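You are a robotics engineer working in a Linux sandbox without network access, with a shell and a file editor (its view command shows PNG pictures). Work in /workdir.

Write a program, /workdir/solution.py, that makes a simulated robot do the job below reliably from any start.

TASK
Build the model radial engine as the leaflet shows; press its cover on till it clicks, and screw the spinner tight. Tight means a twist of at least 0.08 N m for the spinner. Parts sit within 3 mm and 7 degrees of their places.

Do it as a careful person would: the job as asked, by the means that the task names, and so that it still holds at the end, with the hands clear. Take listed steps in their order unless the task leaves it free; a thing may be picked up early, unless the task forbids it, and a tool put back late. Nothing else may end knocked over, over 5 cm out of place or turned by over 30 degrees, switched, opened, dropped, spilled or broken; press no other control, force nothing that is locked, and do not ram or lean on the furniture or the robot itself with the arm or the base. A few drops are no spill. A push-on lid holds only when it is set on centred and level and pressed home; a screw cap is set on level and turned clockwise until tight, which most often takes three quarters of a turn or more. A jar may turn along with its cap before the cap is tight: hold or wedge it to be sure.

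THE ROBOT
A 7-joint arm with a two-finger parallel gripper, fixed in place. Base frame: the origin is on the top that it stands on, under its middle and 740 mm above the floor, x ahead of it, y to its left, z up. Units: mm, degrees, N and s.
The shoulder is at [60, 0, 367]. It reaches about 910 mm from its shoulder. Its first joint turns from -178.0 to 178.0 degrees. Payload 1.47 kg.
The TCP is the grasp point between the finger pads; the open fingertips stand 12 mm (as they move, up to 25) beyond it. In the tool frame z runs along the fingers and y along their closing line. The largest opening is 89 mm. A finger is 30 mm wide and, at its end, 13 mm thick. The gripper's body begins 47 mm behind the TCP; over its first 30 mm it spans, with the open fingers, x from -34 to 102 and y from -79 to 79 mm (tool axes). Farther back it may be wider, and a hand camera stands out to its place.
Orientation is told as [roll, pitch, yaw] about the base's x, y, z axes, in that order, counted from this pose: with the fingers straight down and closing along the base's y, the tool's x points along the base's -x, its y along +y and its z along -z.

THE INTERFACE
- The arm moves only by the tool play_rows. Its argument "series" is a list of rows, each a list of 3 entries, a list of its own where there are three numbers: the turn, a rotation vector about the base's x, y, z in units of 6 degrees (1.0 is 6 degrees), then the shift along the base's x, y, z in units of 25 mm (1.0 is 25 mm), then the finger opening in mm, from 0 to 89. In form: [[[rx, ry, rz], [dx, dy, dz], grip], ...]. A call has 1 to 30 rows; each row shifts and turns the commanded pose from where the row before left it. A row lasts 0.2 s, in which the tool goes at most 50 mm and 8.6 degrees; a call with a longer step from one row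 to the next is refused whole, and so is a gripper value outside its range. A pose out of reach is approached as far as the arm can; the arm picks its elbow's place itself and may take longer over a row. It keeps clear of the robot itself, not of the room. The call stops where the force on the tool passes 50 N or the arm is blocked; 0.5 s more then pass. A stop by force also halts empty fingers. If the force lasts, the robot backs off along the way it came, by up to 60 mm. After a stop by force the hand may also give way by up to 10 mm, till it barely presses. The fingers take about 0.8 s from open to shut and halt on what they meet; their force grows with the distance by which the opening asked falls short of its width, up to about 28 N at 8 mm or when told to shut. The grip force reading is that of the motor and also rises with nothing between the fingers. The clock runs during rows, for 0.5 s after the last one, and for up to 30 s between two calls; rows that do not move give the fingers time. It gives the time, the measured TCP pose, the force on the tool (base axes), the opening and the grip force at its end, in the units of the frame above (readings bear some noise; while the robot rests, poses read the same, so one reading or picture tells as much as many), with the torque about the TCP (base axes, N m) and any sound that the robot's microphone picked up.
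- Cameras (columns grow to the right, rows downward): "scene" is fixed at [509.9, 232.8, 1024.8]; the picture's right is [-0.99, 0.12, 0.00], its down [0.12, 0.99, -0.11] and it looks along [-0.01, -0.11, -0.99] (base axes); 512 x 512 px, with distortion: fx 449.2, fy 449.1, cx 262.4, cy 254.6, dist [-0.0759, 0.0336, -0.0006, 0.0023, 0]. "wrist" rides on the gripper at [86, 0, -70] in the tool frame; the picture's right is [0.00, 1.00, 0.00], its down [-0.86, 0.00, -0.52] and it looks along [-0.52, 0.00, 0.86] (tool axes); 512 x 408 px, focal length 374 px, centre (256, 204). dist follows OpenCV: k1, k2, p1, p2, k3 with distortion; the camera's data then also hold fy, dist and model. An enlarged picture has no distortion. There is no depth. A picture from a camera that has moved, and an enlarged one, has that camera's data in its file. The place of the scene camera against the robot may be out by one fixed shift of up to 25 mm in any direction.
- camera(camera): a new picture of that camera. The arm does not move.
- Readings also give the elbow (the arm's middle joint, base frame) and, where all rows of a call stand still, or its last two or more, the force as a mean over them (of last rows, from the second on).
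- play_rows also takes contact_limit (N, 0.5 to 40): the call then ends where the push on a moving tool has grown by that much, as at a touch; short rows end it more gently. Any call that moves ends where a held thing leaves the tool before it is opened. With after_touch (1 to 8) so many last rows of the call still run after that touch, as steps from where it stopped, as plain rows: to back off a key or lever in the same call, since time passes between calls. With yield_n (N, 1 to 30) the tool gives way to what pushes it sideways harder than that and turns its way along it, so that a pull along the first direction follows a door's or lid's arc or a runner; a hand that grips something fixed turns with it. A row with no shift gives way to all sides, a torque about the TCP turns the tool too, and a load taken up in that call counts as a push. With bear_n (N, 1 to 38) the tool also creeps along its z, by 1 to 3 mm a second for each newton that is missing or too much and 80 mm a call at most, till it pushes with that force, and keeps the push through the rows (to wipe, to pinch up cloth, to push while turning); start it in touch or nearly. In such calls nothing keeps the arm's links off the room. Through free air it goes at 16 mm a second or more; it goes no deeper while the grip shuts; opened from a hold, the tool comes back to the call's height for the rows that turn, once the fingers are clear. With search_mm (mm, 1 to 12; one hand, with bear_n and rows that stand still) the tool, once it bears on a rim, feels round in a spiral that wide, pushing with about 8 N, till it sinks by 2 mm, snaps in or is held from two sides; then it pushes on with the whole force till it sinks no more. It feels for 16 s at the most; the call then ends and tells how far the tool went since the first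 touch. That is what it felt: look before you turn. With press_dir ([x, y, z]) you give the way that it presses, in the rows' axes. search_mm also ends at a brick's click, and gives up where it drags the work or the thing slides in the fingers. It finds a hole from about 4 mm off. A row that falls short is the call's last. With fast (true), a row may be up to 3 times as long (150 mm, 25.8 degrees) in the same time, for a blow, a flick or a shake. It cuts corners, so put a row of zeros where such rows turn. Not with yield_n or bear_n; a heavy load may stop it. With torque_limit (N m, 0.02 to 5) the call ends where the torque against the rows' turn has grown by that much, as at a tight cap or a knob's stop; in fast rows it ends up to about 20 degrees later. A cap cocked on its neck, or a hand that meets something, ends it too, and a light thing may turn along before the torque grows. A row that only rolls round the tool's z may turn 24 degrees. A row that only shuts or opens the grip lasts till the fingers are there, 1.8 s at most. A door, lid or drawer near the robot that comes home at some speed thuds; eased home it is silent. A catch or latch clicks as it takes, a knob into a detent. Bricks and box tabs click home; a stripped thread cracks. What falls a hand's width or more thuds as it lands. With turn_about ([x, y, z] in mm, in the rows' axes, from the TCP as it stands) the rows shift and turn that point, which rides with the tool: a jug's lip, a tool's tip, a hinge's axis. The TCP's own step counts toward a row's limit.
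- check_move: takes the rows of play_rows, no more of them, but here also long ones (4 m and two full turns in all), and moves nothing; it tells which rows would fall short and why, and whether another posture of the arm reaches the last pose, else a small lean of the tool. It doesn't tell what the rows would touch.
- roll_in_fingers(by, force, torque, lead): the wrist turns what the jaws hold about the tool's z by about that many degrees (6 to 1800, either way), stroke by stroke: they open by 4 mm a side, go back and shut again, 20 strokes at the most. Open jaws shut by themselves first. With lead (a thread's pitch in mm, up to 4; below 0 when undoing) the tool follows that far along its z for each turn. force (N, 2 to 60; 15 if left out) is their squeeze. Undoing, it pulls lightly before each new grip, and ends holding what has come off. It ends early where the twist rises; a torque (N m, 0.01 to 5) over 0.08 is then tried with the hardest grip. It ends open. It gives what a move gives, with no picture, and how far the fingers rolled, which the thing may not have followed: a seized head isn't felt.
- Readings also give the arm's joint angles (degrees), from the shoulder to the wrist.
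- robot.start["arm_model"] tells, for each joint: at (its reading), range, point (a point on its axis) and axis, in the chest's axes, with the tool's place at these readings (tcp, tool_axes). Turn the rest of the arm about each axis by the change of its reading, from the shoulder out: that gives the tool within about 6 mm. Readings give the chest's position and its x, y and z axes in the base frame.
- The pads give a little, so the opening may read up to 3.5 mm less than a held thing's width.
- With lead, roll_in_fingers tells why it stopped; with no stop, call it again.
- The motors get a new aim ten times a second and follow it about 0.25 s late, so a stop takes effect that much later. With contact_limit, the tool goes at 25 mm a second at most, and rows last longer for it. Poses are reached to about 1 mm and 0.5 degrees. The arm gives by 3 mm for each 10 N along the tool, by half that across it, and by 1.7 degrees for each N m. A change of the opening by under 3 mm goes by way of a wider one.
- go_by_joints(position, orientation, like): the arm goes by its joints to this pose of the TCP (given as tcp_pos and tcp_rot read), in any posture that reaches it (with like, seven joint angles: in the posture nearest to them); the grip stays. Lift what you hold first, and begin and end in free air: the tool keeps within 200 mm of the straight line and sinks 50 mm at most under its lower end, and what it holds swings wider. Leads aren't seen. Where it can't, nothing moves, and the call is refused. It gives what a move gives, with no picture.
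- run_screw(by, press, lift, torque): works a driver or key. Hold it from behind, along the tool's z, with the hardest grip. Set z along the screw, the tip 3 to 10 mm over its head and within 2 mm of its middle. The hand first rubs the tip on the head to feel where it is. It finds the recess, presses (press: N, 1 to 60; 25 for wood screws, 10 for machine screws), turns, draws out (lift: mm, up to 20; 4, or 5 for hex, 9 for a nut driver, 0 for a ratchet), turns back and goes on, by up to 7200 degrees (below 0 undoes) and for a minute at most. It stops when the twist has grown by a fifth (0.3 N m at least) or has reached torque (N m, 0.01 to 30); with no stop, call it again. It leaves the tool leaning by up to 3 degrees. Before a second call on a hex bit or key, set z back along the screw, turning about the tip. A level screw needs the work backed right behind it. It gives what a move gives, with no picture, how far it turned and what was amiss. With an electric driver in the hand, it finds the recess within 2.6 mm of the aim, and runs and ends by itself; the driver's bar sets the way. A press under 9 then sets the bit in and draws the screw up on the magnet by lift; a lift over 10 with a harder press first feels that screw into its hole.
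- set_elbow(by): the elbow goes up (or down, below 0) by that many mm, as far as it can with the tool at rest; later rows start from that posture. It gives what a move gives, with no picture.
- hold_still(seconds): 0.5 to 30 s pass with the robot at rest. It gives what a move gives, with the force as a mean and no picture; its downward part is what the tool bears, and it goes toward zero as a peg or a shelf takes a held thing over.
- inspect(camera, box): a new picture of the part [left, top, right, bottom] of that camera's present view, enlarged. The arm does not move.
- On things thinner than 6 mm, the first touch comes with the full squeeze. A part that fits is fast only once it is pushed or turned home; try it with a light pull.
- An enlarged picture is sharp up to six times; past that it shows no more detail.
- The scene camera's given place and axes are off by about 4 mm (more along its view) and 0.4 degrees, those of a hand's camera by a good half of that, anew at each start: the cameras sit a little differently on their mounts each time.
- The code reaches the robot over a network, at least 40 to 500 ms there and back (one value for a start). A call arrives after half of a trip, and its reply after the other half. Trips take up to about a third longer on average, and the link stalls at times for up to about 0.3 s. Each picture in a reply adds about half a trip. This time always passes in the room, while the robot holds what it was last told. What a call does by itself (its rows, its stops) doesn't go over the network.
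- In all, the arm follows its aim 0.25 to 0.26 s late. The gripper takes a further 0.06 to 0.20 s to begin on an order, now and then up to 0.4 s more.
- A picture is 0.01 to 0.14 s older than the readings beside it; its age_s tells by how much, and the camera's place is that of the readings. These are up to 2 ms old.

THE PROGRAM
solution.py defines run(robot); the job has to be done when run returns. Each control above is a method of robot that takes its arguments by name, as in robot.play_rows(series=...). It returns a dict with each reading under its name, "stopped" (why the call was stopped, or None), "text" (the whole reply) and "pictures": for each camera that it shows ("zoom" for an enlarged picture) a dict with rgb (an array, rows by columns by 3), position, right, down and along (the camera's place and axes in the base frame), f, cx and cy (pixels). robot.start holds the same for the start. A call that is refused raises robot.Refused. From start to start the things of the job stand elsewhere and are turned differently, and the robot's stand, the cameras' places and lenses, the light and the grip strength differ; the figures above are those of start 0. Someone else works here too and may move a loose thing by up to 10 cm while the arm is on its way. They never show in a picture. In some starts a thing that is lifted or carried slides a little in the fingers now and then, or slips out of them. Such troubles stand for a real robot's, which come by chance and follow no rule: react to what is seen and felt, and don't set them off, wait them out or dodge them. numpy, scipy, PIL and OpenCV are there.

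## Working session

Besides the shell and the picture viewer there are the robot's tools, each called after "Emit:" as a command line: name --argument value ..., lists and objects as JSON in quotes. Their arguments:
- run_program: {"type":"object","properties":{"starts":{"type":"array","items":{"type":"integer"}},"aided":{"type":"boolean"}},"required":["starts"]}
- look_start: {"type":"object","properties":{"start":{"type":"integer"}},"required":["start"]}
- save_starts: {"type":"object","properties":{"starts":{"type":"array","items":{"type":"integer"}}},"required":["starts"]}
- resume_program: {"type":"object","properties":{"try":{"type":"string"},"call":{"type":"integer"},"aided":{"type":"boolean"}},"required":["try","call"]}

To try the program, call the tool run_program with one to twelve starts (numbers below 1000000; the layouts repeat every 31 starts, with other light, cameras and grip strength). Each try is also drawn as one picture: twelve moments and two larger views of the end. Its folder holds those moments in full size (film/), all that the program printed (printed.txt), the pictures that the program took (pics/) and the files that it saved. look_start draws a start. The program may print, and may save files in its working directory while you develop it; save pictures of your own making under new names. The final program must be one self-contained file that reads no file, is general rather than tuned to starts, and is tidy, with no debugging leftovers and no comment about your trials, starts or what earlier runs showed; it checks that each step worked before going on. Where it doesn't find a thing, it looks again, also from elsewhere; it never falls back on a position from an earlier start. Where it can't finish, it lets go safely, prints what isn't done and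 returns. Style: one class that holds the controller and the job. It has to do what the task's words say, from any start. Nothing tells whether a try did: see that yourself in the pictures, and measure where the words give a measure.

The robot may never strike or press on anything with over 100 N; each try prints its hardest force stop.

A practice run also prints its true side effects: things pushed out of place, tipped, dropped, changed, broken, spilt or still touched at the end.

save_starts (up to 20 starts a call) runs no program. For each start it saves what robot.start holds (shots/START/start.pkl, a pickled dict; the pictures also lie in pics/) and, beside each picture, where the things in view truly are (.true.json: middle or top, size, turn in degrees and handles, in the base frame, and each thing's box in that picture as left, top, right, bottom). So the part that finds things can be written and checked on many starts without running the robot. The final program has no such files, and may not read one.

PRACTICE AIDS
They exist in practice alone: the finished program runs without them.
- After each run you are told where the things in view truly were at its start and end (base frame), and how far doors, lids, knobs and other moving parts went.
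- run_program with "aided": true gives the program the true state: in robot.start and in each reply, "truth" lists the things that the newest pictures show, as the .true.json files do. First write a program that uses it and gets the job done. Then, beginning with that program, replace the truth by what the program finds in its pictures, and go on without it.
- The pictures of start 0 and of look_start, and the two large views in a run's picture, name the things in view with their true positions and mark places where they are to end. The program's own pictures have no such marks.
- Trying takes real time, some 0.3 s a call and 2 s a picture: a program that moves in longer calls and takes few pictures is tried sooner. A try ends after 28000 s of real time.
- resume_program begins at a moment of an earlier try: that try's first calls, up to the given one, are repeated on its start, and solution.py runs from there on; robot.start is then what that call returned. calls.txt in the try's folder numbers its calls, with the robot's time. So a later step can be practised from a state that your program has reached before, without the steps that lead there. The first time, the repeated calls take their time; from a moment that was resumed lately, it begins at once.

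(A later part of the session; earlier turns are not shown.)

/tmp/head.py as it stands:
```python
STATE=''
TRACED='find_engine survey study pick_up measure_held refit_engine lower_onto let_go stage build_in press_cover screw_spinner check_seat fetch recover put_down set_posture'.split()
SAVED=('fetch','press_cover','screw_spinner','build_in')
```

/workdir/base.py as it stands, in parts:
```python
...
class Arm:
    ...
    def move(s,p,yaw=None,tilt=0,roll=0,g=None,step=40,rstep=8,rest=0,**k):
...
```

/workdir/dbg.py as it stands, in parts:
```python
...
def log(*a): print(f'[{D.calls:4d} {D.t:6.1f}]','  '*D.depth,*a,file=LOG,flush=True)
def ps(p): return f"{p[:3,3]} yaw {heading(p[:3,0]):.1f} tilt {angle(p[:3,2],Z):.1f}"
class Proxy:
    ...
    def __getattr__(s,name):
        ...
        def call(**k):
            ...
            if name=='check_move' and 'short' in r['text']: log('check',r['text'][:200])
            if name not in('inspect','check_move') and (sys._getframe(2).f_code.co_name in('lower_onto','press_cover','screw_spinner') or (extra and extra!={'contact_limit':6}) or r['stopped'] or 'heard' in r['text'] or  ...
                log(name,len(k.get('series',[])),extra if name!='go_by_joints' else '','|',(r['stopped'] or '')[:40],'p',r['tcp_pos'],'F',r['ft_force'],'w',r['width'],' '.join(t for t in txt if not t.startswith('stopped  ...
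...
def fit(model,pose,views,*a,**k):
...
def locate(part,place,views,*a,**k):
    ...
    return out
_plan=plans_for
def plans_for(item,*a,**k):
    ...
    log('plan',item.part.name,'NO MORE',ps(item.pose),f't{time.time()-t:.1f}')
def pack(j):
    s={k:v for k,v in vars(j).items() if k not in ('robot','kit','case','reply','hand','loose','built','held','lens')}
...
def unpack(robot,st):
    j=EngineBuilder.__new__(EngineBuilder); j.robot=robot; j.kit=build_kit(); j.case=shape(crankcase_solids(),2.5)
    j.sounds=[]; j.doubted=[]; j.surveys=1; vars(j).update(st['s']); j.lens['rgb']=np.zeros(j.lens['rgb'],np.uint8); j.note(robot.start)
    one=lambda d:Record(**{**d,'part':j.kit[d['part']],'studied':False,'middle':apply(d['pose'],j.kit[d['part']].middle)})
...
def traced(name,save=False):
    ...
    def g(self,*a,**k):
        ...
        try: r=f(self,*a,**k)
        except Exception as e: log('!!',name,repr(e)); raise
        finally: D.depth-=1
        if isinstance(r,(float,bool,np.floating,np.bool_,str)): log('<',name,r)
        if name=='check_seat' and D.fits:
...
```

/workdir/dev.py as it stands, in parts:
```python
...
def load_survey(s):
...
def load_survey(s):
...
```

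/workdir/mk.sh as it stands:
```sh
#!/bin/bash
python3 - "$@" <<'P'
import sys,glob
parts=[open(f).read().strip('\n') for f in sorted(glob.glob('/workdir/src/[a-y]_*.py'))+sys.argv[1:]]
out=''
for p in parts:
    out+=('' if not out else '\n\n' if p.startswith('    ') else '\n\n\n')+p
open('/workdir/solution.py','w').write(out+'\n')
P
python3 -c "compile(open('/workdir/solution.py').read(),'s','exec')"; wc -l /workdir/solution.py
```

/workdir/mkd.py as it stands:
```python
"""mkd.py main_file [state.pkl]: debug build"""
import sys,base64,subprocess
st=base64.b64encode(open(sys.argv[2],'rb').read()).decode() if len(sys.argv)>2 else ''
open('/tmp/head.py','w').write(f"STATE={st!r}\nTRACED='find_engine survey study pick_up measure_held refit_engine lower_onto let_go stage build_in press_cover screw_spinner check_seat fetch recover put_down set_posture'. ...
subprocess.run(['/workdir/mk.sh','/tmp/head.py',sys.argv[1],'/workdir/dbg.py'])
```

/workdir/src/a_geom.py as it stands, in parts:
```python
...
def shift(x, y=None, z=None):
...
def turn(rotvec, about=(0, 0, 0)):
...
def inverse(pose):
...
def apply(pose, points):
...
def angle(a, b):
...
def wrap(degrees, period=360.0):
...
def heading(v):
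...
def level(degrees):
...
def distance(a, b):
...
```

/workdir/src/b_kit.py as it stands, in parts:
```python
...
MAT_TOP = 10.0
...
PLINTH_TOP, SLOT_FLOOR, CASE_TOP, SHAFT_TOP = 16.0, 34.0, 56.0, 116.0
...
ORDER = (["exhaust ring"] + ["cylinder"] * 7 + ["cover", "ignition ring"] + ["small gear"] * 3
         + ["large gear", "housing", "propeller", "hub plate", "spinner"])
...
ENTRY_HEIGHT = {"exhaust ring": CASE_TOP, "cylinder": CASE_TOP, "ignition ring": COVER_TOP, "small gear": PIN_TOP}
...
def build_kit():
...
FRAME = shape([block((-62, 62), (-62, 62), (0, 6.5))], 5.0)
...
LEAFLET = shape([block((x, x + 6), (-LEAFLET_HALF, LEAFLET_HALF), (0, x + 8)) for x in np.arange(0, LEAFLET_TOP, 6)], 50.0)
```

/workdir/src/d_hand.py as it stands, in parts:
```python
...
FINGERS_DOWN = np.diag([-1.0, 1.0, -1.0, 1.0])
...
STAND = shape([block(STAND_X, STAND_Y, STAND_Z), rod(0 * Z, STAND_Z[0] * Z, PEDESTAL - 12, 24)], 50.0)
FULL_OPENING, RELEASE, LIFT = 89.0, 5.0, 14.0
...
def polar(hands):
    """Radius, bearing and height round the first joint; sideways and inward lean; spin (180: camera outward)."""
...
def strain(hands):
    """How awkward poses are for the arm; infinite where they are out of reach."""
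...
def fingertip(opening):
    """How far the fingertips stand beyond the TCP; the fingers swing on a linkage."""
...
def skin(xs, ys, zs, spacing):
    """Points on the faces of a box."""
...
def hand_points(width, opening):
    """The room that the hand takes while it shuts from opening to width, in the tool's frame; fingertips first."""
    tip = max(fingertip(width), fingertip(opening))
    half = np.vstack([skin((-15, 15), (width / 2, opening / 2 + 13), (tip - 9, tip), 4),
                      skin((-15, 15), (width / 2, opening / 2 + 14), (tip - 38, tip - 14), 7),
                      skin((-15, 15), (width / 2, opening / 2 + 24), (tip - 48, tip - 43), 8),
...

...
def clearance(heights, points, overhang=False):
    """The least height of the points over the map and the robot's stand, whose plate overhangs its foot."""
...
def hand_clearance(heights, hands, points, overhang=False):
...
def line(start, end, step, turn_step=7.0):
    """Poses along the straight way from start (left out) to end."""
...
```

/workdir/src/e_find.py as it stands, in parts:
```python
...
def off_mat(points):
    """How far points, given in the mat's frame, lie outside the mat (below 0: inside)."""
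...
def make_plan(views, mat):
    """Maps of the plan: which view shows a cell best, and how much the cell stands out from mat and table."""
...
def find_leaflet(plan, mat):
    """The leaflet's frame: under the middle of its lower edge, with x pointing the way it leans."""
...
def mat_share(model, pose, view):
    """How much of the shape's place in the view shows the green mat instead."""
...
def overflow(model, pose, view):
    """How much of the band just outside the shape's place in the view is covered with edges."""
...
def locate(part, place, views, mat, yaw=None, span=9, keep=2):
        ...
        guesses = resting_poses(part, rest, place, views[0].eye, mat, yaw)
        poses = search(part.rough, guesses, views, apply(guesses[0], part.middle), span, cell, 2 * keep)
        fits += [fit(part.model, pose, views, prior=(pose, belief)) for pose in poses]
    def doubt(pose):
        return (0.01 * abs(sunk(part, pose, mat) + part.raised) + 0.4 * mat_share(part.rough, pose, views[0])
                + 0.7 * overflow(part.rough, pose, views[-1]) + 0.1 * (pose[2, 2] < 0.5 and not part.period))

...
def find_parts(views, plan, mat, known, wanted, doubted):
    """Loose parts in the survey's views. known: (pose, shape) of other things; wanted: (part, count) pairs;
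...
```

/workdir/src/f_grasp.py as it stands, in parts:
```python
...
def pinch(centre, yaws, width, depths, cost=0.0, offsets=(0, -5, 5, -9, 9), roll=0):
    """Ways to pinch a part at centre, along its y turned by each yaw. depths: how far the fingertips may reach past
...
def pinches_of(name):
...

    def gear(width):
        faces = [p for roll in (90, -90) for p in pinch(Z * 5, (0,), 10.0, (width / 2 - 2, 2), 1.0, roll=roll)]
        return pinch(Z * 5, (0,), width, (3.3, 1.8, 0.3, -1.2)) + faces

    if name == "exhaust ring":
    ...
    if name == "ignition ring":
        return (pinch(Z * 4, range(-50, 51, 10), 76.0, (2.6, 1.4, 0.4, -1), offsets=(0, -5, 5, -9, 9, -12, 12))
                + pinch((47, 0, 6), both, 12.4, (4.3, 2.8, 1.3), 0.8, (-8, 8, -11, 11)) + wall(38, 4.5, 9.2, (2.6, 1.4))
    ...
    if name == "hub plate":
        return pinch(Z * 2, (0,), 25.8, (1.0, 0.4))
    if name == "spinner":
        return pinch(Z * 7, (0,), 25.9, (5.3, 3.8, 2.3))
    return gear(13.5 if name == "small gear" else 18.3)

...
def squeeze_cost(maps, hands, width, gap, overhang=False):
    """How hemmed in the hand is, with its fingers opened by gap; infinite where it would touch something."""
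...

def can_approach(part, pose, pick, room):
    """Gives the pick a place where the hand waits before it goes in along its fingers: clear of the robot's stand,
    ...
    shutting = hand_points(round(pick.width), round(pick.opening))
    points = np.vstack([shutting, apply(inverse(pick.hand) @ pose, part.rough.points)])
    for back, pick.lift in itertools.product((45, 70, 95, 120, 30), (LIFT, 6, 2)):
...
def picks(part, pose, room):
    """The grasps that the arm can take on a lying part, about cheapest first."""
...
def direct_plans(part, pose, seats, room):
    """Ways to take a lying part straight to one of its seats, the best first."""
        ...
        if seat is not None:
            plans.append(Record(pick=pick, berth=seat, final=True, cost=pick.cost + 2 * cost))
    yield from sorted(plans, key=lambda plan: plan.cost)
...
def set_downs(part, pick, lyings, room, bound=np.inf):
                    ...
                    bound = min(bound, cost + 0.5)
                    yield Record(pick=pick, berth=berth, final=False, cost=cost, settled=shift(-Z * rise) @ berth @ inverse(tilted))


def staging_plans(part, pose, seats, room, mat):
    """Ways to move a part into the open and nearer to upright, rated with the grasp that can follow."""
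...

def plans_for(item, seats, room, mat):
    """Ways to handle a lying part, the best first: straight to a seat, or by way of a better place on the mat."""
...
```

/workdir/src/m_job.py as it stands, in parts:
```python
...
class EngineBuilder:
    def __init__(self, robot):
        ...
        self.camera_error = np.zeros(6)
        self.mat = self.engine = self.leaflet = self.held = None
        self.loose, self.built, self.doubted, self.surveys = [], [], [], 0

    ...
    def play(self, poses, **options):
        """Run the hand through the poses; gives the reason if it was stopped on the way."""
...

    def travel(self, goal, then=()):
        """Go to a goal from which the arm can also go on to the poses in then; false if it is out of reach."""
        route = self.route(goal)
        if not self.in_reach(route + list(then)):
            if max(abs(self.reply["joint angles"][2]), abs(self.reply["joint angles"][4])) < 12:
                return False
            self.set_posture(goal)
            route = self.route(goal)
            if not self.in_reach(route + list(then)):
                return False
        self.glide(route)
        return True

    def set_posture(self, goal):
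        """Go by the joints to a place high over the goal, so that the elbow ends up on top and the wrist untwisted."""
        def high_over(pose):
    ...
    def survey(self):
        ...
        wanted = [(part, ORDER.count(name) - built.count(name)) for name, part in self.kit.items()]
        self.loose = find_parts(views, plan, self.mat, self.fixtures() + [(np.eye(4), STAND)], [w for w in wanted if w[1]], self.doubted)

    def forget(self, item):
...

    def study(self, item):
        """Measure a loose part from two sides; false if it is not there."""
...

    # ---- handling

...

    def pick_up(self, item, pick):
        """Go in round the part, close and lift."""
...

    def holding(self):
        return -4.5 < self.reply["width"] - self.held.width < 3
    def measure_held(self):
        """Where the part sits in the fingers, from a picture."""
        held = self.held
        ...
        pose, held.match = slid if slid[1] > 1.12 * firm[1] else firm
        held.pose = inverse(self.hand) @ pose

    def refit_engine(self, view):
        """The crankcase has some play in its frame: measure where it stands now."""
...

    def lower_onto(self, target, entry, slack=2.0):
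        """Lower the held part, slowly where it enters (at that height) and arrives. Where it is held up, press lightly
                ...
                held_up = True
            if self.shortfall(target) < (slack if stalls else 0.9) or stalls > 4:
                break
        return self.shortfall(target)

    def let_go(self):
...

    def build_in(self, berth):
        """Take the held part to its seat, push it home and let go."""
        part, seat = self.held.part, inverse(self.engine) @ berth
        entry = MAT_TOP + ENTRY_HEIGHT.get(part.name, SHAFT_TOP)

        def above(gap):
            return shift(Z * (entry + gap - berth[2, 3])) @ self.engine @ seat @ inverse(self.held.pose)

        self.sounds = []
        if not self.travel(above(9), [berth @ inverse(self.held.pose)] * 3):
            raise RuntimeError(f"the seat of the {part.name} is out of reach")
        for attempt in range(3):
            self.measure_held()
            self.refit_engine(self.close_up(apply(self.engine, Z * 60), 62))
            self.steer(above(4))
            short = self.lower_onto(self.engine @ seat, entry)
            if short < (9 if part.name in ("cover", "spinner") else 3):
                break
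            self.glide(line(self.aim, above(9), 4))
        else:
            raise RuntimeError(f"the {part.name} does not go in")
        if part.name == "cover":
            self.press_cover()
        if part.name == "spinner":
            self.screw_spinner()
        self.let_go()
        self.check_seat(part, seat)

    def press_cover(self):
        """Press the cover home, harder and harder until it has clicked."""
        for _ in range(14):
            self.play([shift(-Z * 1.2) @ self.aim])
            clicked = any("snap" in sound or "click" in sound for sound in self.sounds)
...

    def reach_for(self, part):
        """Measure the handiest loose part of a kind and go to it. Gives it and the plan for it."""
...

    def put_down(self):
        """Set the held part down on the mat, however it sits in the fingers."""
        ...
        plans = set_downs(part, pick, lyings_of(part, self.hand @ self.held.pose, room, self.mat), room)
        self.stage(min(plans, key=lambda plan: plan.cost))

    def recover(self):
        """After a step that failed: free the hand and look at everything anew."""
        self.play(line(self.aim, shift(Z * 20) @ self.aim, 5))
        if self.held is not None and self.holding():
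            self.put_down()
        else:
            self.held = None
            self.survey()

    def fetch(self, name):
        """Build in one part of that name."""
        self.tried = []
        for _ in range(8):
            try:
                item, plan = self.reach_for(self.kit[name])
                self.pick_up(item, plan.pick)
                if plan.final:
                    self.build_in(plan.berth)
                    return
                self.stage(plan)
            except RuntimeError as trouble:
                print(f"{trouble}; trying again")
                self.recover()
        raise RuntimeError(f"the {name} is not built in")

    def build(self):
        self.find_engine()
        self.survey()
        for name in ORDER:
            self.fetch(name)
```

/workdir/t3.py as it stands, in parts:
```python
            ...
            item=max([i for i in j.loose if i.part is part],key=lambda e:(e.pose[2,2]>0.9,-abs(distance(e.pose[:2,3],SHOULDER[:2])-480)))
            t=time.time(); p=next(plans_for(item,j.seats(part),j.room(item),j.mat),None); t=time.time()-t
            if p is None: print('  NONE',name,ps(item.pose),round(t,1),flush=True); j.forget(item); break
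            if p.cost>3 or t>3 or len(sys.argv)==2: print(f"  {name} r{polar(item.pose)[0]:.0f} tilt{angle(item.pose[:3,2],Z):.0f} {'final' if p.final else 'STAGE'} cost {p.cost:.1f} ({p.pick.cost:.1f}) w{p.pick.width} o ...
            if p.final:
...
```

```bash
cd /workdir && cat > t2.py <<'E'
"""survey vs. earlier result (surveyed.pkl / truth)"""
from dev import *
import sys
K=build_kit(); NM={'finned cylinder':'cylinder','gear housing':'housing','crankcase cover':'cover'}
for s in [int(a) for a in sys.argv[1:]]:
    E,V,_=load_survey(s); t=time.time()
    p=make_plan(V,E); lf=find_leaflet(p,E)
    items=find_parts(V,p,E,[(E,FRAME),(lf,LEAFLET),(np.eye(4),STAND)],[(k,{'cylinder':7,'small gear':3}.get(k.name,1)) for k in K.values()],[])
    T=[th for f in glob.glob(f'shots/{s%31}/pics/*.true.json') for th in json.load(open(f))['things']]
    print(s,len(items),round(time.time()-t),'min',{n[:7]:round(min(i.merit for i in items if i.part.name==n),2) for n in('cylinder','small gear','large gear') if any(i.part.name==n for i in items)},end=' ')
    done=set()
    for th in T:
        n=NM.get(th['name'],th['name']); c=[i for i in items if i.part.name==n]
        if n not in K or tuple(th['centre']) in done: continue
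        done.add(tuple(th['centre']))
        if not c: print('\n   none',n,end=''); continue
        i=min(c,key=lambda i:distance(i.middle,th['centre'])); d=i.middle-th['centre']
        dy=wrap(heading(i.pose[:3,0])-th['yaw'],min(i.part.period,180)) if i.part.period in(180,360) else 0
        if np.linalg.norm(d)>6 or abs(dy)>8 or abs(th["tilt"]-angle(i.pose[:3,2],Z))>25: print('\n  ',n,th['centre'],d.round(),round(dy),'tilt',th['tilt'],round(angle(i.pose[:3,2],Z)),round(i.match,2),end='')
    print(flush=True)
E
(python3 t2.py 32 33 34 35 36 37 38 39 1 2 3 4 7 > /tmp/a.txt 2>&1 & python3 t2.py 40 41 42 43 44 45 46 9 10 11 12 13 15 > /tmp/b.txt 2>&1; wait); cat /tmp/a.txt /tmp/b.txt | cut -c1-150 | sed 's/  */ /g'
```

```text
32 18 30 min {'cylinde': np.float64(1.13), 'small g': np.float64(1.22), 'large g': np.float64(1.57)} 
 cylinder [221.0, 63.0, 21.0] [ -6. -1. -10.] 0 tilt 0 4 0.39
33 18 29 min {'cylinde': np.float64(0.61), 'small g': np.float64(1.31), 'large g': np.float64(1.42)} 
 cylinder [179.0, 26.0, 21.0] [-8. -3. -0.] -3 tilt 0 92 0.25
 cylinder [159.0, 122.0, 17.0] [-2. -4. -0.] -31 tilt 25 108 0.11
 cylinder [462.0, -146.0, 11.0] [1. 1. 3.] -4 tilt 90 21 0.28
34 18 30 min {'cylinde': np.float64(1.0), 'small g': np.float64(1.27), 'large g': np.float64(1.58)} 
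35 18 28 min {'cylinde': np.float64(1.16), 'small g': np.float64(1.24), 'large g': np.float64(1.5)} 
 hub plate [476.0, 135.0, 19.0] [-0. -1. -7.] 0 tilt 0 8 0.89
36 18 30 min {'cylinde': np.float64(0.81), 'small g': np.float64(1.07), 'large g': np.float64(1.51)} 
 cylinder [564.0, 279.0, 11.0] [-0. -3. 2.] -3 tilt 0 114 0.29
 cylinder [428.0, 281.0, 11.0] [ 2. -4. 4.] 2 tilt 0 112 0.27
37 18 33 min {'cylinde': np.float64(1.21), 'small g': np.float64(1.47), 'large g': np.float64(1.54)} 
38 18 29 min {'cylinde': np.float64(0.84), 'small g': np.float64(1.34), 'large g': np.float64(1.57)} 
 cylinder [154.0, 76.0, 11.0] [ 2. -1. 5.] 2 tilt 0 61 0.3
39 18 33 min {'cylinde': np.float64(1.2), 'small g': np.float64(1.32), 'large g': np.float64(1.49)} 
1 18 42 min {'cylinde': np.float64(0.96), 'small g': np.float64(1.2), 'large g': np.float64(1.55)} 
 cylinder [221.0, 63.0, 21.0] [ 1. -0. 1.] 2 tilt 0 83 0.31
2 18 31 min {'cylinde': np.float64(0.64), 'small g': np.float64(1.43), 'large g': np.float64(1.57)} 
 cylinder [159.0, 122.0, 17.0] [-8. -8. -1.] -23 tilt 25 75 0.11
3 18 29 min {'cylinde': np.float64(1.05), 'small g': np.float64(1.52), 'large g': np.float64(1.65)} 
4 18 29 min {'cylinde': np.float64(1.12), 'small g': np.float64(1.39), 'large g': np.float64(1.52)} 
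 cylinder [172.0, 283.0, 21.0] [ -5. 1. -10.] 1 tilt 11 5 0.28
7 18 33 min {'cylinde': np.float64(0.82), 'small g': np.float64(1.27), 'large g': np.float64(1.57)} 
 cylinder [154.0, 76.0, 11.0] [ 3. -2. 4.] 1 tilt 0 60 0.29
40 18 29 min {'cylinde': np.float64(0.89), 'small g': np.float64(1.53), 'large g': np.float64(1.47)} 
 cylinder [158.0, 322.0, 11.0] [-10. 4. -2.] -1 tilt 90 92 0.28
41 18 30 min {'cylinde': np.float64(1.13), 'small g': np.float64(1.43), 'large g': np.float64(1.41)} 
42 18 32 min {'cylinde': np.float64(1.17), 'small g': np.float64(1.33), 'large g': np.float64(1.62)} 
 small gear [621.0, -424.0, 5.0] [-0. -1. 1.] 0 tilt 180 1 0.58
43 18 29 min {'cylinde': np.float64(0.84), 'small g': np.float64(0.91), 'large g': np.float64(1.56)} 
 cylinder [210.0, 128.0, 18.0] [4. 0. 2.] -6 tilt 28 108 0.32
44 18 30 min {'cylinde': np.float64(0.89), 'small g': np.float64(1.28), 'large g': np.float64(1.56)} 
45 18 29 min {'cylinde': np.float64(1.16), 'small g': np.float64(1.53), 'large g': np.float64(1.64)} 
 small gear [428.0, 216.0, 5.0] [ 2. -4. 10.] 0 tilt 0 2 0.64
46 18 32 min {'cylinde': np.float64(0.85), 'small g': np.float64(1.23), 'large g': np.float64(1.66)} 
9 18 31 min {'cylinde': np.float64(0.93), 'small g': np.float64(1.53), 'large g': np.float64(1.41)} 
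10 18 41 min {'cylinde': np.float64(1.09), 'small g': np.float64(1.35), 'large g': np.float64(1.39)} 
11 18 31 min {'cylinde': np.float64(1.14), 'small g': np.float64(1.26), 'large g': np.float64(1.55)} 
 small gear [621.0, -424.0, 5.0] [-1. 0. 1.] 0 tilt 180 0 0.52
12 18 32 min {'cylinde': np.float64(1.11), 'small g': np.float64(1.01), 'large g': np.float64(1.63)} 
13 18 31 min {'cylinde': np.float64(0.94), 'small g': np.float64(1.41), 'large g': np.float64(1.64)} 
15 18 36 min {'cylinde': np.float64(0.78), 'small g': np.float64(1.18), 'large g': np.float64(1.58)} 
 cylinder [231.0, 331.0, 11.0] [35. 8. 5.] 13 tilt 90 31 0.14
```

```bash
cd /workdir && python3 - <<'E'
p='src/e_find.py'; s=open(p).read()
s=s.replace("span, cell, 2 * keep)","span, cell, keep * (1 + (rest[2, 2] > 0.5 or len(views) > 1)))")
s=s.replace("+ 0.7 * overflow(part.rough, pose, views[-1]) +","+ sum(0.7 * overflow(part.rough, pose, view) for view in views[1:2]) +")
open(p,'w').write(s)

p='src/d_hand.py'; s=open(p).read()
s=s.replace('''    tip = max(fingertip(width), fingertip(opening))
    half = np.vstack([skin((-15, 15), (width / 2, opening / 2 + 13), (tip - 9, tip), 4),
                      skin((-15, 15), (width / 2, opening / 2 + 14), (tip - 38, tip - 14), 7),''','''    tip = max(fingertip(width), fingertip(opening))
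    half = np.vstack([skin((-15, 15), (width / 2 + 1, opening / 2 + 13), (tip - 9, tip), 4),
                      skin((-15, 15), (width / 2 + 1, opening / 2 + 14), (tip - 38, tip - 14), 7),''')
open(p,'w').write(s)

p='src/f_grasp.py'; s=open(p).read()
s=s.replace("(3.3, 1.8, 0.3, -1.2)","(3.3, 1.8, 0.7, -0.4)").replace("(2.6, 1.4, 0.4, -1)","(2.6, 1.4, 0.4)").replace("25.8, (1.0, 0.4))","25.8, (3.6, 2.4, 1.2))")
s=s.replace('''    def gear(width):
        faces = [p for roll in (90, -90) for p in pinch(Z * 5, (0,), 10.0, (width / 2 - 2, 2), 1.0, roll=roll)]
        return pinch(Z * 5, (0,), width, (3.3, 1.8, 0.7, -0.4)) + faces
''','''    def toothed(width):
        faces = [p for roll in (90, -90) for p in pinch(Z * 5, (0,), 10.0, (width / 2 - 2, 2), 1.0, roll=roll)]
        return pinch(Z * 5, (0,), width, (3.3, 1.8, 0.7, -0.4), offsets=(0, -5, 5, -9, 9, -12, 12)) + faces
''').replace('return gear(13.5 if name == "small gear" else 18.3)','return toothed(14.1 if name == "small gear" else 18.9)')
s=s.replace("final=True",'action="seat"').replace("final=False",'action="stage"')
s=s.replace("def staging_plans(part, pose, seats, room, mat):","def staging_plans(part, pose, seats, room, mat):")
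a=s.index('def plans_for')
s=s[:a]+'''def plans_for(part, pose, seats, room, mat):
    """Ways to handle a lying part, the best first: straight to a seat, or by way of a better place on the mat."""
    direct = (plan for plan in direct_plans(part, pose, seats, room) if can_approach(part, pose, plan.pick, room))
    plan = next(direct, None)
    while plan is not None and plan.cost < 4:
        yield plan
        plan = next(direct, None)
    late = [plan] + list(itertools.islice(direct, 8)) if plan is not None else []
    yield from sorted(late + staging_plans(part, pose, seats, room, mat), key=lambda entry: entry.cost)


def skewed_plans(part, pose, seats, room, mat):
    """Ways to take a part askew, so that it turns as the fingers close, and to set it down in the open."""
    for skew in (12, -12, 24, -24, 36, -36):
        for plan in staging_plans(part, turn(Z * skew, apply(pose, part.middle)) @ pose, seats, room, mat):
            pick = plan.pick
            x, y, z = apply(inverse(pick.hand) @ pose, part.model.points).T
            pick.opening = 5 + 2 * np.max(abs(y[(abs(x) < 17) & (z < fingertip(pick.width))]), initial=pick.width / 2)
            if pick.opening < FULL_OPENING and squeeze_cost(room.rest, pick.hand[None], pick.width, pick.opening - pick.width, True) < np.inf:
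                yield plan


def drag_plans(part, pose, seats, room, mat):
    """Ways to draw a part, with the shut fingers pressed on its top, to where it can be taken."""
    points, middle = apply(pose, part.rough.points), apply(pose, part.middle)
    moves = []
    for length, way in itertools.product((25, 50, 80), range(0, 360, 30)):
        step = level(way) * length
        if (clearance(room.rest[1], points + np.linspace(step / 5, step, 12)[:, None], True).min() > -1.5
                and off_mat(apply(inverse(mat), middle + step)) < max(off_mat(apply(inverse(mat), middle)), -12)):
            pick = next(picks(part, shift(step) @ pose, room), None)
            moves += [(pick.cost + length / 40, step)] if pick is not None else []
    top = points[points[:, 2] > points[:, 2].max() - 4]
    top = top[np.argsort(np.linalg.norm(top - middle, axis=1))][::max(len(top) // 25, 1)]
    edges = [turn(Z * way) @ turn(Y * lean) @ FINGERS_DOWN @ shift(15 * np.sign(lean), 0, -fingertip(0))
             for way in range(0, 360, 15) for lean in range(-60, 61, 10)]
    hands = np.array([shift(point) @ edge for point in top for edge in edges])
    costs = strain(hands) + np.repeat(np.linalg.norm(top - middle, axis=1) / 10, len(edges))
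    for _, step in sorted(moves, key=lambda move: move[0])[:3]:
        order = np.argsort(costs)[:np.isfinite(costs).sum()]
        for hand in hands[order[hand_clearance(room.all[0], shift(Z * 3) @ hands[order], hand_points(0, 0)[::7], True) > 0]]:
            pick, way = Record(hand=hand, width=0.0, opening=0.0), np.array(line(hand, shift(step) @ hand, 8) + [hand])
            if (strain(way).max() < np.inf and hand_clearance(room.rest[1], way, hand_points(0, 0), True).min() > 0
                    and can_approach(None, pose, pick, room)):
                yield Record(pick=pick, action="drag", step=step)
                break
'''
s=s.replace('''    points = np.vstack([shutting, apply(inverse(pick.hand) @ pose, part.rough.points)])''','''    points = np.vstack([shutting, apply(inverse(pick.hand) @ pose, part.rough.points)]) if pick.width else shutting''').replace("can_approach(None, pose","can_approach(part, pose")
open(p,'w').write(s)

p='t3.py'; s=open(p).read()
s=s.replace("p=next(plans_for(item,j.seats(part),j.room(item),j.mat),None)","A=(part,item.pose,j.seats(part),j.room(item),j.mat); p=next(itertools.chain(*[f(*A) for f in (plans_for,skewed_plans,drag_plans)]),None)")
s=s.replace("            if p.cost>3","            if p.action=='drag': print('  DRAG',name,p.step,polar(p.pick.hand).round(),p.pick.hand[:3,3],round(t,1)); item.pose=shift(p.step)@item.pose; continue\n            p.final=p.action=='seat'\n            if p.cost>3")
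open(p,'w').write(s)
E
(python3 t3.py 34 38 43 > /tmp/a.txt 2>&1 & python3 t3.py 41 46 33 > /tmp/b.txt 2>&1; wait); cat /tmp/a.txt /tmp/b.txt | cut -c1-150 | sed 's/  */ /g'
```

```text
start 34
 cylinder r131 tilt27 STAGE cost 12.4 (6.6) w19.9 o13 [ 38. 16. 138.] [349. 29. 49. -0. 51. 181.] tilt 9 t0.8
start 38
 cylinder r576 tilt0 STAGE cost 4.4 (1.0) w54.4 o11 [ -0. -0. 165.] [541. -2. 35. 0. -0. 182.] tilt 0 t1.7
 cylinder r218 tilt0 STAGE cost 8.5 (4.5) w54.4 o11 [ 27. 12. 114.] [552. -2. 43. -1. 21. 182.] tilt 9 t1.4
 cylinder r121 tilt0 STAGE cost 9.2 (4.0) w54.4 o8 [ 22. 33. 146.] [543. -2. 44. -1. 22. 182.] tilt 18 t1.3
 cylinder r120 tilt0 STAGE cost 7.1 (1.8) w19.9 o11 [ 8. 39. 169.] [537. -2. 45. -1. 22. 182.] tilt 18 t1.1
 small gear r753 tilt0 final cost 4.3 (2.4) w14.1 o11 [ 2. -20. 184.] [402. 11. 108. -13. -15. 139.] tilt 0 t5.1
start 43
 exhaust ring r762 tilt8 STAGE cost 6.9 (2.4) w9.8 o11 [ 16. -33. 193.] [685. -1. 41. 1. -40. 181.] tilt 0 t1.2
 cylinder r425 tilt0 STAGE cost 5.5 (1.8) w54.4 o11 [ 0. 0. 219.] [605. 9. 44. -0. -0. 186.] tilt 0 t1.9
 cylinder r369 tilt0 STAGE cost 5.0 (1.4) w54.4 o11 [ 3. -10. 195.] [653. -3. 38. 1. -10. 183.] tilt 0 t2.4
 cylinder r201 tilt27 STAGE cost 6.3 (1.5) w19.9 o11 [ -7. 23. 154.] [360. -10. 44. 3. 31. 175.] tilt 9 t1.2
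 small gear r799 tilt90 STAGE cost 10.0 (2.7) w14.1 o11 [-10. -49. 167.] [377. 30. 38. 0. 8. 180.] tilt 32 t4.7
 large gear r464 tilt41 final cost 5.2 (2.8) w18.9 o11 [ 20. 4. 283.] [472. 9. 112. -7. 19. 201.] tilt 0 t5.4
start 41
 exhaust ring r697 tilt7 STAGE cost 5.2 (1.9) w11.3 o11 [ 6. 4. 104.] [602. 13. 37. -0. -0. 182.] tilt 0 t2.7
 cylinder r286 tilt0 STAGE cost 4.9 (1.0) w54.4 o11 [ -0. -0. 172.] [362. 46. 35. -0. -0. 179.] tilt 0 t2.1
 large gear r459 tilt48 final cost 4.5 (1.8) w18.9 o11 [-12. 15. 65.] [457. 23. 114. -4. 30. 187.] tilt 0 t5.1
 DRAG propeller [ 69.28 -40. 0. ] [140. 30. 47. 0. 40. 180.] [181.21 70.09 47.43] 1.1
 propeller r185 tilt0 final cost 3.6 (3.2) w23.9 o11 [ -9. 4. 247.] [447. 22. 128. 6. 8. 145.] tilt 0 t0.3
start 46
 cylinder r453 tilt0 STAGE cost 5.2 (1.8) w54.4 o11 [ 0. 0. 208.] [610. 11. 44. -0. -0. 184.] tilt 0 t1.3
 cylinder r408 tilt91 STAGE cost 16.6 (1.6) w21.0 o11 [ 0. 1. 130.] [367. 46. 39. -0. -0. 179.] tilt 90 t4.1
 cylinder r363 tilt91 STAGE cost 7.9 (2.3) w54.4 o11 [ -5. 30. 190.] [542. 4. 42. -3. -41. 176.] tilt 18 t2.8
 cylinder r362 tilt90 STAGE cost 9.6 (3.3) w54.4 o11 [-20. 1. 87.] [376. 46. 42. 0. 52. 179.] tilt 18 t6.0
 DRAG ignition ring [-25. -43.3 0. ] [827. 16. 35. -1. -50. 179.] [855.31 227.2 35.38] 0.6
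 ignition ring r838 tilt0 STAGE cost 9.2 (4.7) w5.6 o11 [ 15. -48. 197.] [623. 12. 52. 2. -34. 183.] tilt 16 t0.9
 small gear r406 tilt0 final cost 3.1 (1.7) w14.1 o11 [ 0. -10. 180.] [481. 17. 104. 10. -3. 253.] tilt 0 t0.9
start 33
 cylinder r333 tilt0 STAGE cost 5.6 (1.9) w54.4 o11 [ 0. -0. 247.] [551. 5. 44. -0. -0. 175.] tilt 0 t1.7
 cylinder r161 tilt24 STAGE cost 13.7 (7.9) w21.9 o11 [ 39. 14. 128.] [326. 26. 49. -4. 51. 184.] tilt 9 t0.8
 cylinder r122 tilt0 STAGE cost 6.8 (2.2) w54.4 o11 [ 1. 30. 179.] [556. 3. 42. 1. 21. 177.] tilt 9 t1.3
 cylinder r423 tilt91 STAGE cost 17.7 (2.6) w54.4 o11 [ 0. 2. 298.] [559. 4. 42. 0. 0. 176.] tilt 90 t1.4
 cylinder r564 tilt90 STAGE cost 9.7 (2.3) w54.4 o11 [ -2. -30. 176.] [313. 26. 40. -10. 31. 199.] tilt 28 t5.0
 ignition ring r736 tilt9 STAGE cost 5.5 (1.8) w5.6 o11 [-11. -19. 159.] [545. -9. 41. -3. -30. 174.] tilt 0 t1.5
 small gear r748 tilt0 final cost 4.1 (2.2) w14.1 o11 [ 2. -20. 185.] [403. 11. 108. -13. -15. 139.] tilt 0 t8.6
```

```bash
cd /workdir && python3 - <<'E'
p='src/m_job.py'; s=open(p).read()
s=s.replace("self.mat = self.engine = self.leaflet = self.held = None","self.mat = self.engine = self.leaflet = self.held = self.refuge = None")
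s=s.replace("self.loose, self.built, self.doubted, self.surveys = [], [], [], 0","self.loose, self.built, self.doubted, self.tried, self.surveys = [], [], [], [], 0")
a=s.index('    def travel'); b=s.index('    def set_posture')
s=s[:a]+'''    def travel(self, goal, then=()):
        """Go to a goal from which the arm can also go on to the poses in then; false if it is out of reach."""
        twist = max(abs(self.reply["joint angles"][2]), abs(self.reply["joint angles"][4]))
        route = self.route(goal)
        if (twist > 65 and self.held is None) or not self.in_reach(route + list(then)):
            if twist < 12:
                return False
            self.set_posture(goal)
            route = self.route(goal)
            if not self.in_reach(route + list(then)):
                return False
        self.glide(route)
        return True

'''+s[b:]
s=s.replace('''        self.loose = find_parts(views, plan, self.mat, self.fixtures() + [(np.eye(4), STAND)], [w for w in wanted if w[1]], self.doubted)
''','''        found = find_parts(views, plan, self.mat, self.fixtures() + [(np.eye(4), STAND)], [w for w in wanted if w[1]], self.doubted)
        for item in self.loose:
            if (sum(other.part is item.part for other in found) < ORDER.count(item.part.name) - built.count(item.part.name)
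                    and all(distance(item.middle, other.middle) > 15 for other in found)):
                item.studied = False
                found.append(item)
        self.loose = found
''')
a=s.index('    def study'); b=s.index('    # ---- handling')
s=s[:a]+'''    def look_round(self, centre, radius, others=()):
        """Enlarged pictures of a place from two sides."""
        views, self.opening = [], FULL_OPENING
        for hand in self.viewpoints(centre, max(185, 3.2 * radius)):
            if self.travel(hand):
                views.append(self.close_up(centre, radius + 14, others))
        if not views:
            raise RuntimeError("no view is in reach")
        return views

    def study(self, item):
        """Measure a loose part; false if it is not there."""
        part = item.part
        item.views = self.look_round(item.middle, part.radius)
        yaw = heading(item.pose[:3, 0]) if part.name in ("cylinder", "propeller") else None
        pose, match = locate(part, item.middle, item.views, self.mat, yaw, 15, 3)
        if match < part.match and yaw is not None:
            pose, match = locate(part, item.middle, item.views, self.mat, None, 20, 3)
        item.studied = match > part.match and mat_share(part.model, pose, item.views[0]) < 0.3
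        if item.studied:
            item.pose, item.middle = pose, apply(pose, part.middle)
        return item.studied

'''+s[b:]
a=s.index('    def pick_up'); b=s.index('    def holding')
s=s[:a]+'''    def go_in(self, item, pick):
        """From the place where it waits, take the hand in to the part; gives the pose that it aimed at."""
        part, self.refuge, item.studied = item.part, pick.hover, False
        view = self.close_up(item.middle, part.radius + 10)
        match = fit(part.model, item.pose, [view], (0.6, 0.3, 0.15), (item.pose, np.diag([1, 1, 30, 3, 3, 0.3])))[1]
        if match < 0.13 and pick.width:
            raise RuntimeError(f"the {part.name} is not where it was")
        hand = fit(part.model, item.pose, item.views + [view], (0.4, 0.2, 0.15))[0] @ inverse(item.pose) @ pick.hand
        self.glide(line(self.aim, hand @ shift(-Z * 22), 5), contact_limit=6)
        stopped = self.play(line(self.aim, hand @ shift(-Z * 6), 4) + line(hand @ shift(-Z * 6), hand, 2) + [hand], contact_limit=6)
        if stopped and distance(self.hand[:3, 3], hand[:3, 3]) > 2.5:
            raise RuntimeError(f"the fingers met something at the {part.name}")
        if stopped:
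            self.play([shift(Z * 0.7) @ self.hand])
        return hand

    def pick_up(self, item, pick):
        """Go in round the part, close and lift."""
        hand = self.go_in(item, pick)
        self.set_fingers(pick.width - 10, 2)
        if not -4.5 < self.reply["width"] - pick.width < 3:
            self.set_fingers(pick.opening, 2)
            raise RuntimeError(f"the fingers missed the {item.part.name}")
        slide = apply(inverse(self.hand), hand[:3, 3]) * (1, 0, 1)
        self.held = Record(part=item.part, pose=shift(slide) @ inverse(pick.grasp), width=pick.width)
        self.forget(item)
        raised = shift(Z * pick.lift) @ hand
        self.glide(line(self.aim, raised, 4) + line(raised, pick.hover, 12))
        self.refuge = None

    def drag(self, item, plan):
        """Press the shut fingers lightly on a part and draw it along."""
        self.go_in(item, plan.pick)
        for _ in range(8):
            self.play([shift(-Z * 0.8) @ self.aim] * 2)
            if self.reply["ft_force"][2] > 2.5:
                break
        start = self.hand
        self.play(line(self.aim, shift(plan.step) @ self.aim, 3), contact_limit=7)
        moved_by = shift((self.hand - start)[:3, 3] * (1, 1, 0))
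        item.pose, item.middle, self.refuge = moved_by @ item.pose, apply(moved_by, item.middle), None
        self.glide(line(self.aim, moved_by @ plan.pick.hover, 8))

'''+s[b:]
s=s.replace('''        held.pose = inverse(self.hand) @ pose
''','''        held.pose = inverse(self.hand) @ pose
        return distance(apply(pose, held.part.middle), apply(expected, held.part.middle)) > 2.5 or angle(pose[:3, 2], expected[:3, 2]) > 5
''').replace('"""Where the part sits in the fingers, from a picture."""','"""Find from a picture how the part sits in the fingers; true if it has slid."""')
s=s.replace('''    def lower_onto(self, target, entry, slack=2.0):''','''    def lower_onto(self, target, entry, slack=2.0):''')
s=s.replace('''            if self.shortfall(target) < (slack if stalls else 0.9) or stalls > 4:
                break
''','''            if self.shortfall(target) < (slack if stalls else 0.9) or stalls > 3 or not self.holding():
                break
''')
s=s.replace('''        self.held = None
        free, clear''','''        self.held = self.refuge = None
        free, clear''')
a=s.index('    def build_in'); b=s.index('    def press_cover')
s=s[:a]+'''    def build_in(self, berth):
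        """Take the held part to its seat, push it home and let go."""
        part, seat = self.held.part, inverse(self.engine) @ berth
        entry = MAT_TOP + ENTRY_HEIGHT.get(part.name, SHAFT_TOP)

        def above(gap):
            return shift(Z * (entry + gap - berth[2, 3])) @ self.engine @ seat @ inverse(self.held.pose)

        self.sounds = []
        if not self.travel(above(9), [berth @ inverse(self.held.pose)] * 3):
            raise RuntimeError(f"the seat of the {part.name} is out of reach")
        for attempt in range(6):
            self.refuge = above(9)
            slid, seated = self.measure_held(), berth @ inverse(self.held.pose)
            if slid and (strain(seated) == np.inf or hand_clearance(self.heights(), seated, self.carried_points()[:600]) < -1):
                raise RuntimeError(f"the {part.name} has slid in the fingers")
            self.refit_engine(self.close_up(apply(self.engine, Z * 60), 62))
            aside = shift(level(90 * attempt) * 0.8 * (attempt > 1))
            self.steer(aside @ above(4))
            if self.lower_onto(aside @ self.engine @ seat, entry) < (9 if part.name in ("cover", "spinner") else 3):
                break
            self.glide(line(self.aim, above(9), 4))
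        else:
            raise RuntimeError(f"the {part.name} does not go in")
        if part.name == "cover":
            self.press_cover()
        if part.name == "spinner":
            self.screw_spinner()
        self.let_go()
        self.check_seat(part, seat)

'''+s[b:]
a=s.index('    def reach_for'); b=s.index('    def put_down')
s=s[:a]+'''    def options(self, part):
        """Loose parts with a way to plan for them: those of that kind, the handiest first, and then their neighbours."""
        items = sorted((item for item in self.loose if item.part is part), key=lambda item: (item.pose[2, 2] < 0.9, abs(polar(item.pose)[0] - 480)))
        for planner in (plans_for, skewed_plans, drag_plans):
            yield from ((item, planner) for item in items)
        for item in items:
            near = sorted((other for other in self.loose if other is not item), key=lambda other: distance(other.middle, item.middle))
            yield from ((other, staging_plans) for other in near[:3] if distance(other.middle, item.middle) < 90 + other.part.radius)

    def reach_for(self, part):
        """Measure a loose part, plan for it and go to it."""
        for item, planner in self.options(part):
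            if not item.studied and not self.study(item):
                self.doubted.append(item.middle)
                self.forget(item)
                raise RuntimeError(f"the {item.part.name} is not where it was")
            plans = planner(item.part, item.pose, self.seats(item.part), self.room(item), self.mat)
            fresh = (plan for plan in plans if all(np.abs(apply(plan.pick.hand, 50 * np.eye(3)) - apply(hand, 50 * np.eye(3))).max() > 7
                                                   for hand in self.tried))
            for plan in itertools.islice(fresh, 6):
                self.tried.append(plan.pick.hand)
                self.opening = plan.pick.opening
                if self.travel(plan.pick.hover, [plan.pick.hand] * 3):
                    return item, plan
        raise RuntimeError(f"no {part.name} can be taken")

'''+s[b:]
a=s.index('    def recover')
s=s[:a]+'''    def recover(self):
        """After a step that failed: back off, free the hand and look at everything anew."""
        if self.refuge is not None:
            self.play(line(self.aim, self.refuge, 6))
            self.refuge = None
        if self.held is not None and self.holding():
            self.put_down()
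        else:
            self.held = None
            self.survey()

    def fetch(self, name):
        """Build in one part of that name."""
        self.tried, failed = [], False
        for _ in range(16):
            try:
                if failed:
                    self.recover()
                failed = False
                item, plan = self.reach_for(self.kit[name])
                if plan.action == "drag":
                    self.drag(item, plan)
                    continue
                self.pick_up(item, plan.pick)
                if plan.action == "seat":
                    self.build_in(plan.berth)
                    return
                self.stage(plan)
            except (RuntimeError, self.robot.Refused) as trouble:
                print(f"{trouble}; trying again")
                failed = True
        raise RuntimeError(f"the {name} is not built in")

    def build(self):
        self.find_engine()
        self.survey()
        for name in ORDER:
            self.fetch(name)
'''
s=s.replace('''        self.stage(min(plans, key=lambda plan: plan.cost))
''','''        plan = min(plans, key=lambda plan: plan.cost, default=None)
        if plan is None:
            raise RuntimeError(f"there is no room to put the {part.name} down")
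        self.stage(plan)
''')
open(p,'w').write(s)

p='dbg.py'; s=open(p).read()
a=s.index('_plan=plans_for'); b=s.index('def pack')
s=s[:a]+'''def logged(f):
    def g(part,pose,*a,**k):
        t=time.time()
        for p in f(part,pose,*a,**k):
            if p.action=='drag': log('plan',part.name,'DRAG',p.step,polar(p.pick.hand).round())
            else: log('plan',f.__name__[:4],part.name,p.action,f'cost {p.cost:.1f} ({p.pick.cost:.1f}) w{p.pick.width} o{p.pick.opening-p.pick.width:.0f}',polar(p.pick.hand).round(),polar(p.berth@p.pick.grasp).round(),'tcp',p.pick.grasp[:3,3].round(1),f't{time.time()-t:.1f}')
            yield p
        log('NOTE no more',f.__name__,part.name,ps(pose),f't{time.time()-t:.1f}')
    return g
plans_for,skewed_plans,drag_plans=map(logged,(plans_for,skewed_plans,drag_plans))
'''+s[b:]
s=s.replace("j.sounds=[]; j.doubted=[];","j.sounds=[]; j.doubted=[]; j.refuge=None; j.tried=[];").replace("('lower_onto','press_cover','screw_spinner')","('lower_onto','press_cover','screw_spinner','drag')")
s=s.replace("if isinstance(r,(float,bool,np.floating,np.bool_,str)): log('<',name,r)","if isinstance(r,(float,bool,np.floating,np.bool_,str)) and (name!='measure_held' or r): log('<' if name!='measure_held' else 'NOTE slid',name,r)")
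s=s.replace("except Exception as e: log('!!',name,repr(e)); raise","except Exception as e: log('!!',name,repr(e),'w',self.reply['width'],self.reply['tcp_pos']); raise")
open(p,'w').write(s)
p='mkd.py'; s=open(p).read(); s=s.replace("recover put_down","recover drag put_down"); open(p,'w').write(s)
E
cat > main2.py <<'E'
def main(j):
    j.find_engine(); j.survey()
    hard=[i for i in j.loose if i.pose[0,3]<180 and -130<i.pose[1,3]<230]
    for i in hard:
        try:
            j.tried=[]
            opts=j.options; j.options=lambda part:((i,p) for p in (plans_for,skewed_plans,drag_plans))
            for k in range(2):
                item,plan=j.reach_for(i.part)
                if plan.action=='drag': j.drag(item,plan); j.study(item); break
                j.pick_up(item,plan.pick)
                if plan.action=='seat': j.put_down()
                else: j.stage(plan)
                j.study(j.loose[-1]); break
        except RuntimeError: j.recover()
E
python3 mkd.py main2.py
```

```text
1702 /workdir/solution.py
```

Emit:
run_program --starts '[65,69,72]'

```text
start 65: the program ran to its end; ended at 110 s after 56 calls; force stops 0; side effects: none; picture: runs/028_start65/film.png
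truly, at the start (base frame, mm): exhaust ring middle [692.0, -53.0, 16.0], turned -180.0 degrees; finned cylinder middle [574.0, 197.0, 21.0], turned -122.0 degrees; finned cylinder middle [565.0, 69.0, 21.0], turned 71.0 degrees; finned cylinder middle [498.0, 178.0, 21.0], turned -82.0 degrees; finned cylinder middle [247.0, 136.0, 21.0], turned 17.0 degrees; finned cylinder middle [389.0, -94.0, 21.0], turned -11.0 degrees; finned cylinder middle [163.0, 82.0, 19.0], turned -33.0 degrees; finned cylinder middle [256.0, 223.0, 17.0], turned -78.0 degrees; ignition ring middle [702.0, 67.0, 16.0], turned -180.0 degrees; large gear middle [330.0, 54.0, 15.0], turned -40.0 degrees; small gear middle [600.0, 148.0, 15.0], turned -92.0 degrees; small gear middle [293.0, 18.0, 15.0], turned -12.0 degrees; small gear middle [674.0, 222.0, 5.0], turned -129.0 degrees; gear housing middle [753.0, 159.0, 22.0], turned 140.0 degrees; propeller middle [275.0, -41.0, 16.0], turned 178.0 degrees; hub plate middle [476.0, -65.0, 19.0], turned -180.0 degrees
truly, at the end (base frame, mm): exhaust ring middle [692.0, -53.0, 16.0], turned -180.0 degrees; finned cylinder middle [574.0, 197.0, 21.0], turned -122.0 degrees; finned cylinder middle [565.0, 69.0, 21.0], turned 71.0 degrees; finned cylinder middle [498.0, 178.0, 21.0], turned -82.0 degrees; finned cylinder middle [247.0, 136.0, 21.0], turned 17.0 degrees; finned cylinder middle [389.0, -94.0, 21.0], turned -11.0 degrees; finned cylinder middle [341.0, 158.0, 21.0], turned 30.0 degrees; finned cylinder middle [256.0, 223.0, 17.0], turned -78.0 degrees; ignition ring middle [702.0, 67.0, 16.0], turned -180.0 degrees; large gear middle [330.0, 54.0, 15.0], turned -40.0 degrees; small gear middle [600.0, 148.0, 15.0], turned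 -92.0 degrees; small gear middle [293.0, 18.0, 15.0], turned -12.0 degrees; small gear middle [674.0, 222.0, 5.0], turned -129.0 degrees; gear housing middle [753.0, 159.0, 22.0], turned 140.0 degrees; propeller middle [275.0, -41.0, 16.0], turned 178.0 degrees; hub plate middle [476.0, -65.0, 19.0], turned 180.0 degrees
built 0 robot t 109.6 real 177 calls 56

start 69: the program ran to its end; ended at 222 s after 96 calls; force stops 0; side effects: none; picture: runs/028_start69/film.png
truly, at the start (base frame, mm): exhaust ring middle [682.0, -31.0, 16.0], turned 179.0 degrees; finned cylinder middle [154.0, 76.0, 11.0], turned 78.0 degrees; finned cylinder middle [334.0, 112.0, 21.0], turned -180.0 degrees; finned cylinder middle [615.0, 158.0, 21.0], turned 91.0 degrees; finned cylinder middle [368.0, -33.0, 21.0], turned -117.0 degrees; finned cylinder middle [332.0, 186.0, 21.0], turned -168.0 degrees; finned cylinder middle [150.0, 198.0, 11.0], turned -94.0 degrees; finned cylinder middle [177.0, -24.0, 21.0], turned 157.0 degrees; ignition ring middle [454.0, 209.0, 15.0], turned -51.0 degrees; large gear middle [602.0, 235.0, 5.0], turned 174.0 degrees; small gear middle [698.0, -101.0, 15.0], turned -64.0 degrees; small gear middle [810.0, -74.0, 5.0], turned 37.0 degrees; small gear middle [584.0, 114.0, 15.0], turned -87.0 degrees; gear housing middle [670.0, 163.0, 22.0], turned 180.0 degrees; propeller middle [280.0, -87.0, 16.0], turned 180.0 degrees; hub plate middle [476.0, -65.0, 19.0], turned 180.0 degrees
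truly, at the end (base frame, mm): exhaust ring middle [682.0, -31.0, 16.0], turned 179.0 degrees; finned cylinder middle [154.0, 76.0, 11.0], turned 78.0 degrees; finned cylinder middle [334.0, 112.0, 21.0], turned -180.0 degrees; finned cylinder middle [615.0, 158.0, 21.0], turned 91.0 degrees; finned cylinder middle [368.0, -33.0, 21.0], turned -117.0 degrees; finned cylinder middle [332.0, 186.0, 21.0], turned -168.0 degrees; finned cylinder middle [150.0, 198.0, 11.0], turned -94.0 degrees; finned cylinder middle [204.0, -51.0, 21.0], turned 174.0 degrees; ignition ring middle [454.0, 209.0, 15.0], turned -51.0 degrees; large gear middle [602.0, 235.0, 5.0], turned 174.0 degrees; small gear middle [698.0, -101.0, 15.0], turned -64.0 degrees; small gear middle [810.0, -74.0, 5.0], turned 37.0 degrees; small gear middle [584.0, 114.0, 15.0], turned -87.0 degrees; gear housing middle [670.0, 163.0, 22.0], turned 180.0 degrees; propeller middle [280.0, -87.0, 16.0], turned 180.0 degrees; hub plate middle [476.0, -65.0, 19.0], turned 180.0 degrees
built 0 robot t 221.1 real 366 calls 96

start 72: the program ran to its end; ended at 88 s after 50 calls; force stops 0; side effects: none; picture: runs/028_start72/film.png
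truly, at the start (base frame, mm): exhaust ring middle [757.0, -23.0, 13.0], turned -93.0 degrees; finned cylinder middle [402.0, 256.0, 21.0], turned 16.0 degrees; finned cylinder middle [426.0, 9.0, 21.0], turned -112.0 degrees; finned cylinder middle [630.0, 44.0, 21.0], turned -114.0 degrees; finned cylinder middle [289.0, 96.0, 21.0], turned -157.0 degrees; finned cylinder middle [474.0, 284.0, 21.0], turned 31.0 degrees; finned cylinder middle [324.0, 8.0, 21.0], turned 16.0 degrees; ignition ring middle [795.0, 166.0, 13.0], turned -166.0 degrees; large gear middle [399.0, 313.0, 10.0], turned -22.0 degrees; small gear middle [452.0, 338.0, 5.0], turned -46.0 degrees; small gear middle [490.0, 89.0, 15.0], turned -95.0 degrees; small gear middle [351.0, 59.0, 15.0], turned -25.0 degrees; gear housing middle [639.0, 319.0, 18.0], turned -67.0 degrees; propeller middle [174.0, 68.0, 16.0], turned 89.0 degrees; hub plate middle [476.0, 35.0, 19.0], turned 180.0 degrees; crankcase cover middle [558.0, 33.0, 21.0], turned 180.0 degrees
truly, at the end (base frame, mm): exhaust ring middle [757.0, -23.0, 13.0], turned -93.0 degrees; finned cylinder middle [402.0, 256.0, 21.0], turned 16.0 degrees; finned cylinder middle [183.0, 256.0, 21.0], turned 147.0 degrees; finned cylinder middle [426.0, 9.0, 21.0], turned -112.0 degrees; finned cylinder middle [630.0, 44.0, 21.0], turned -114.0 degrees; finned cylinder middle [289.0, 96.0, 21.0], turned -157.0 degrees; finned cylinder middle [474.0, 284.0, 21.0], turned 31.0 degrees; finned cylinder middle [324.0, 8.0, 21.0], turned 16.0 degrees; ignition ring middle [795.0, 166.0, 13.0], turned -166.0 degrees; large gear middle [399.0, 313.0, 10.0], turned -22.0 degrees; small gear middle [452.0, 338.0, 5.0], turned -46.0 degrees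; small gear middle [490.0, 89.0, 15.0], turned -94.0 degrees; small gear middle [351.0, 59.0, 15.0], turned -25.0 degrees; gear housing middle [639.0, 319.0, 18.0], turned -67.0 degrees; propeller middle [174.0, 67.0, 16.0], turned 89.0 degrees; hub plate middle [476.0, 35.0, 19.0], turned -180.0 degrees
built 0 robot t 88.2 real 160 calls 50
```

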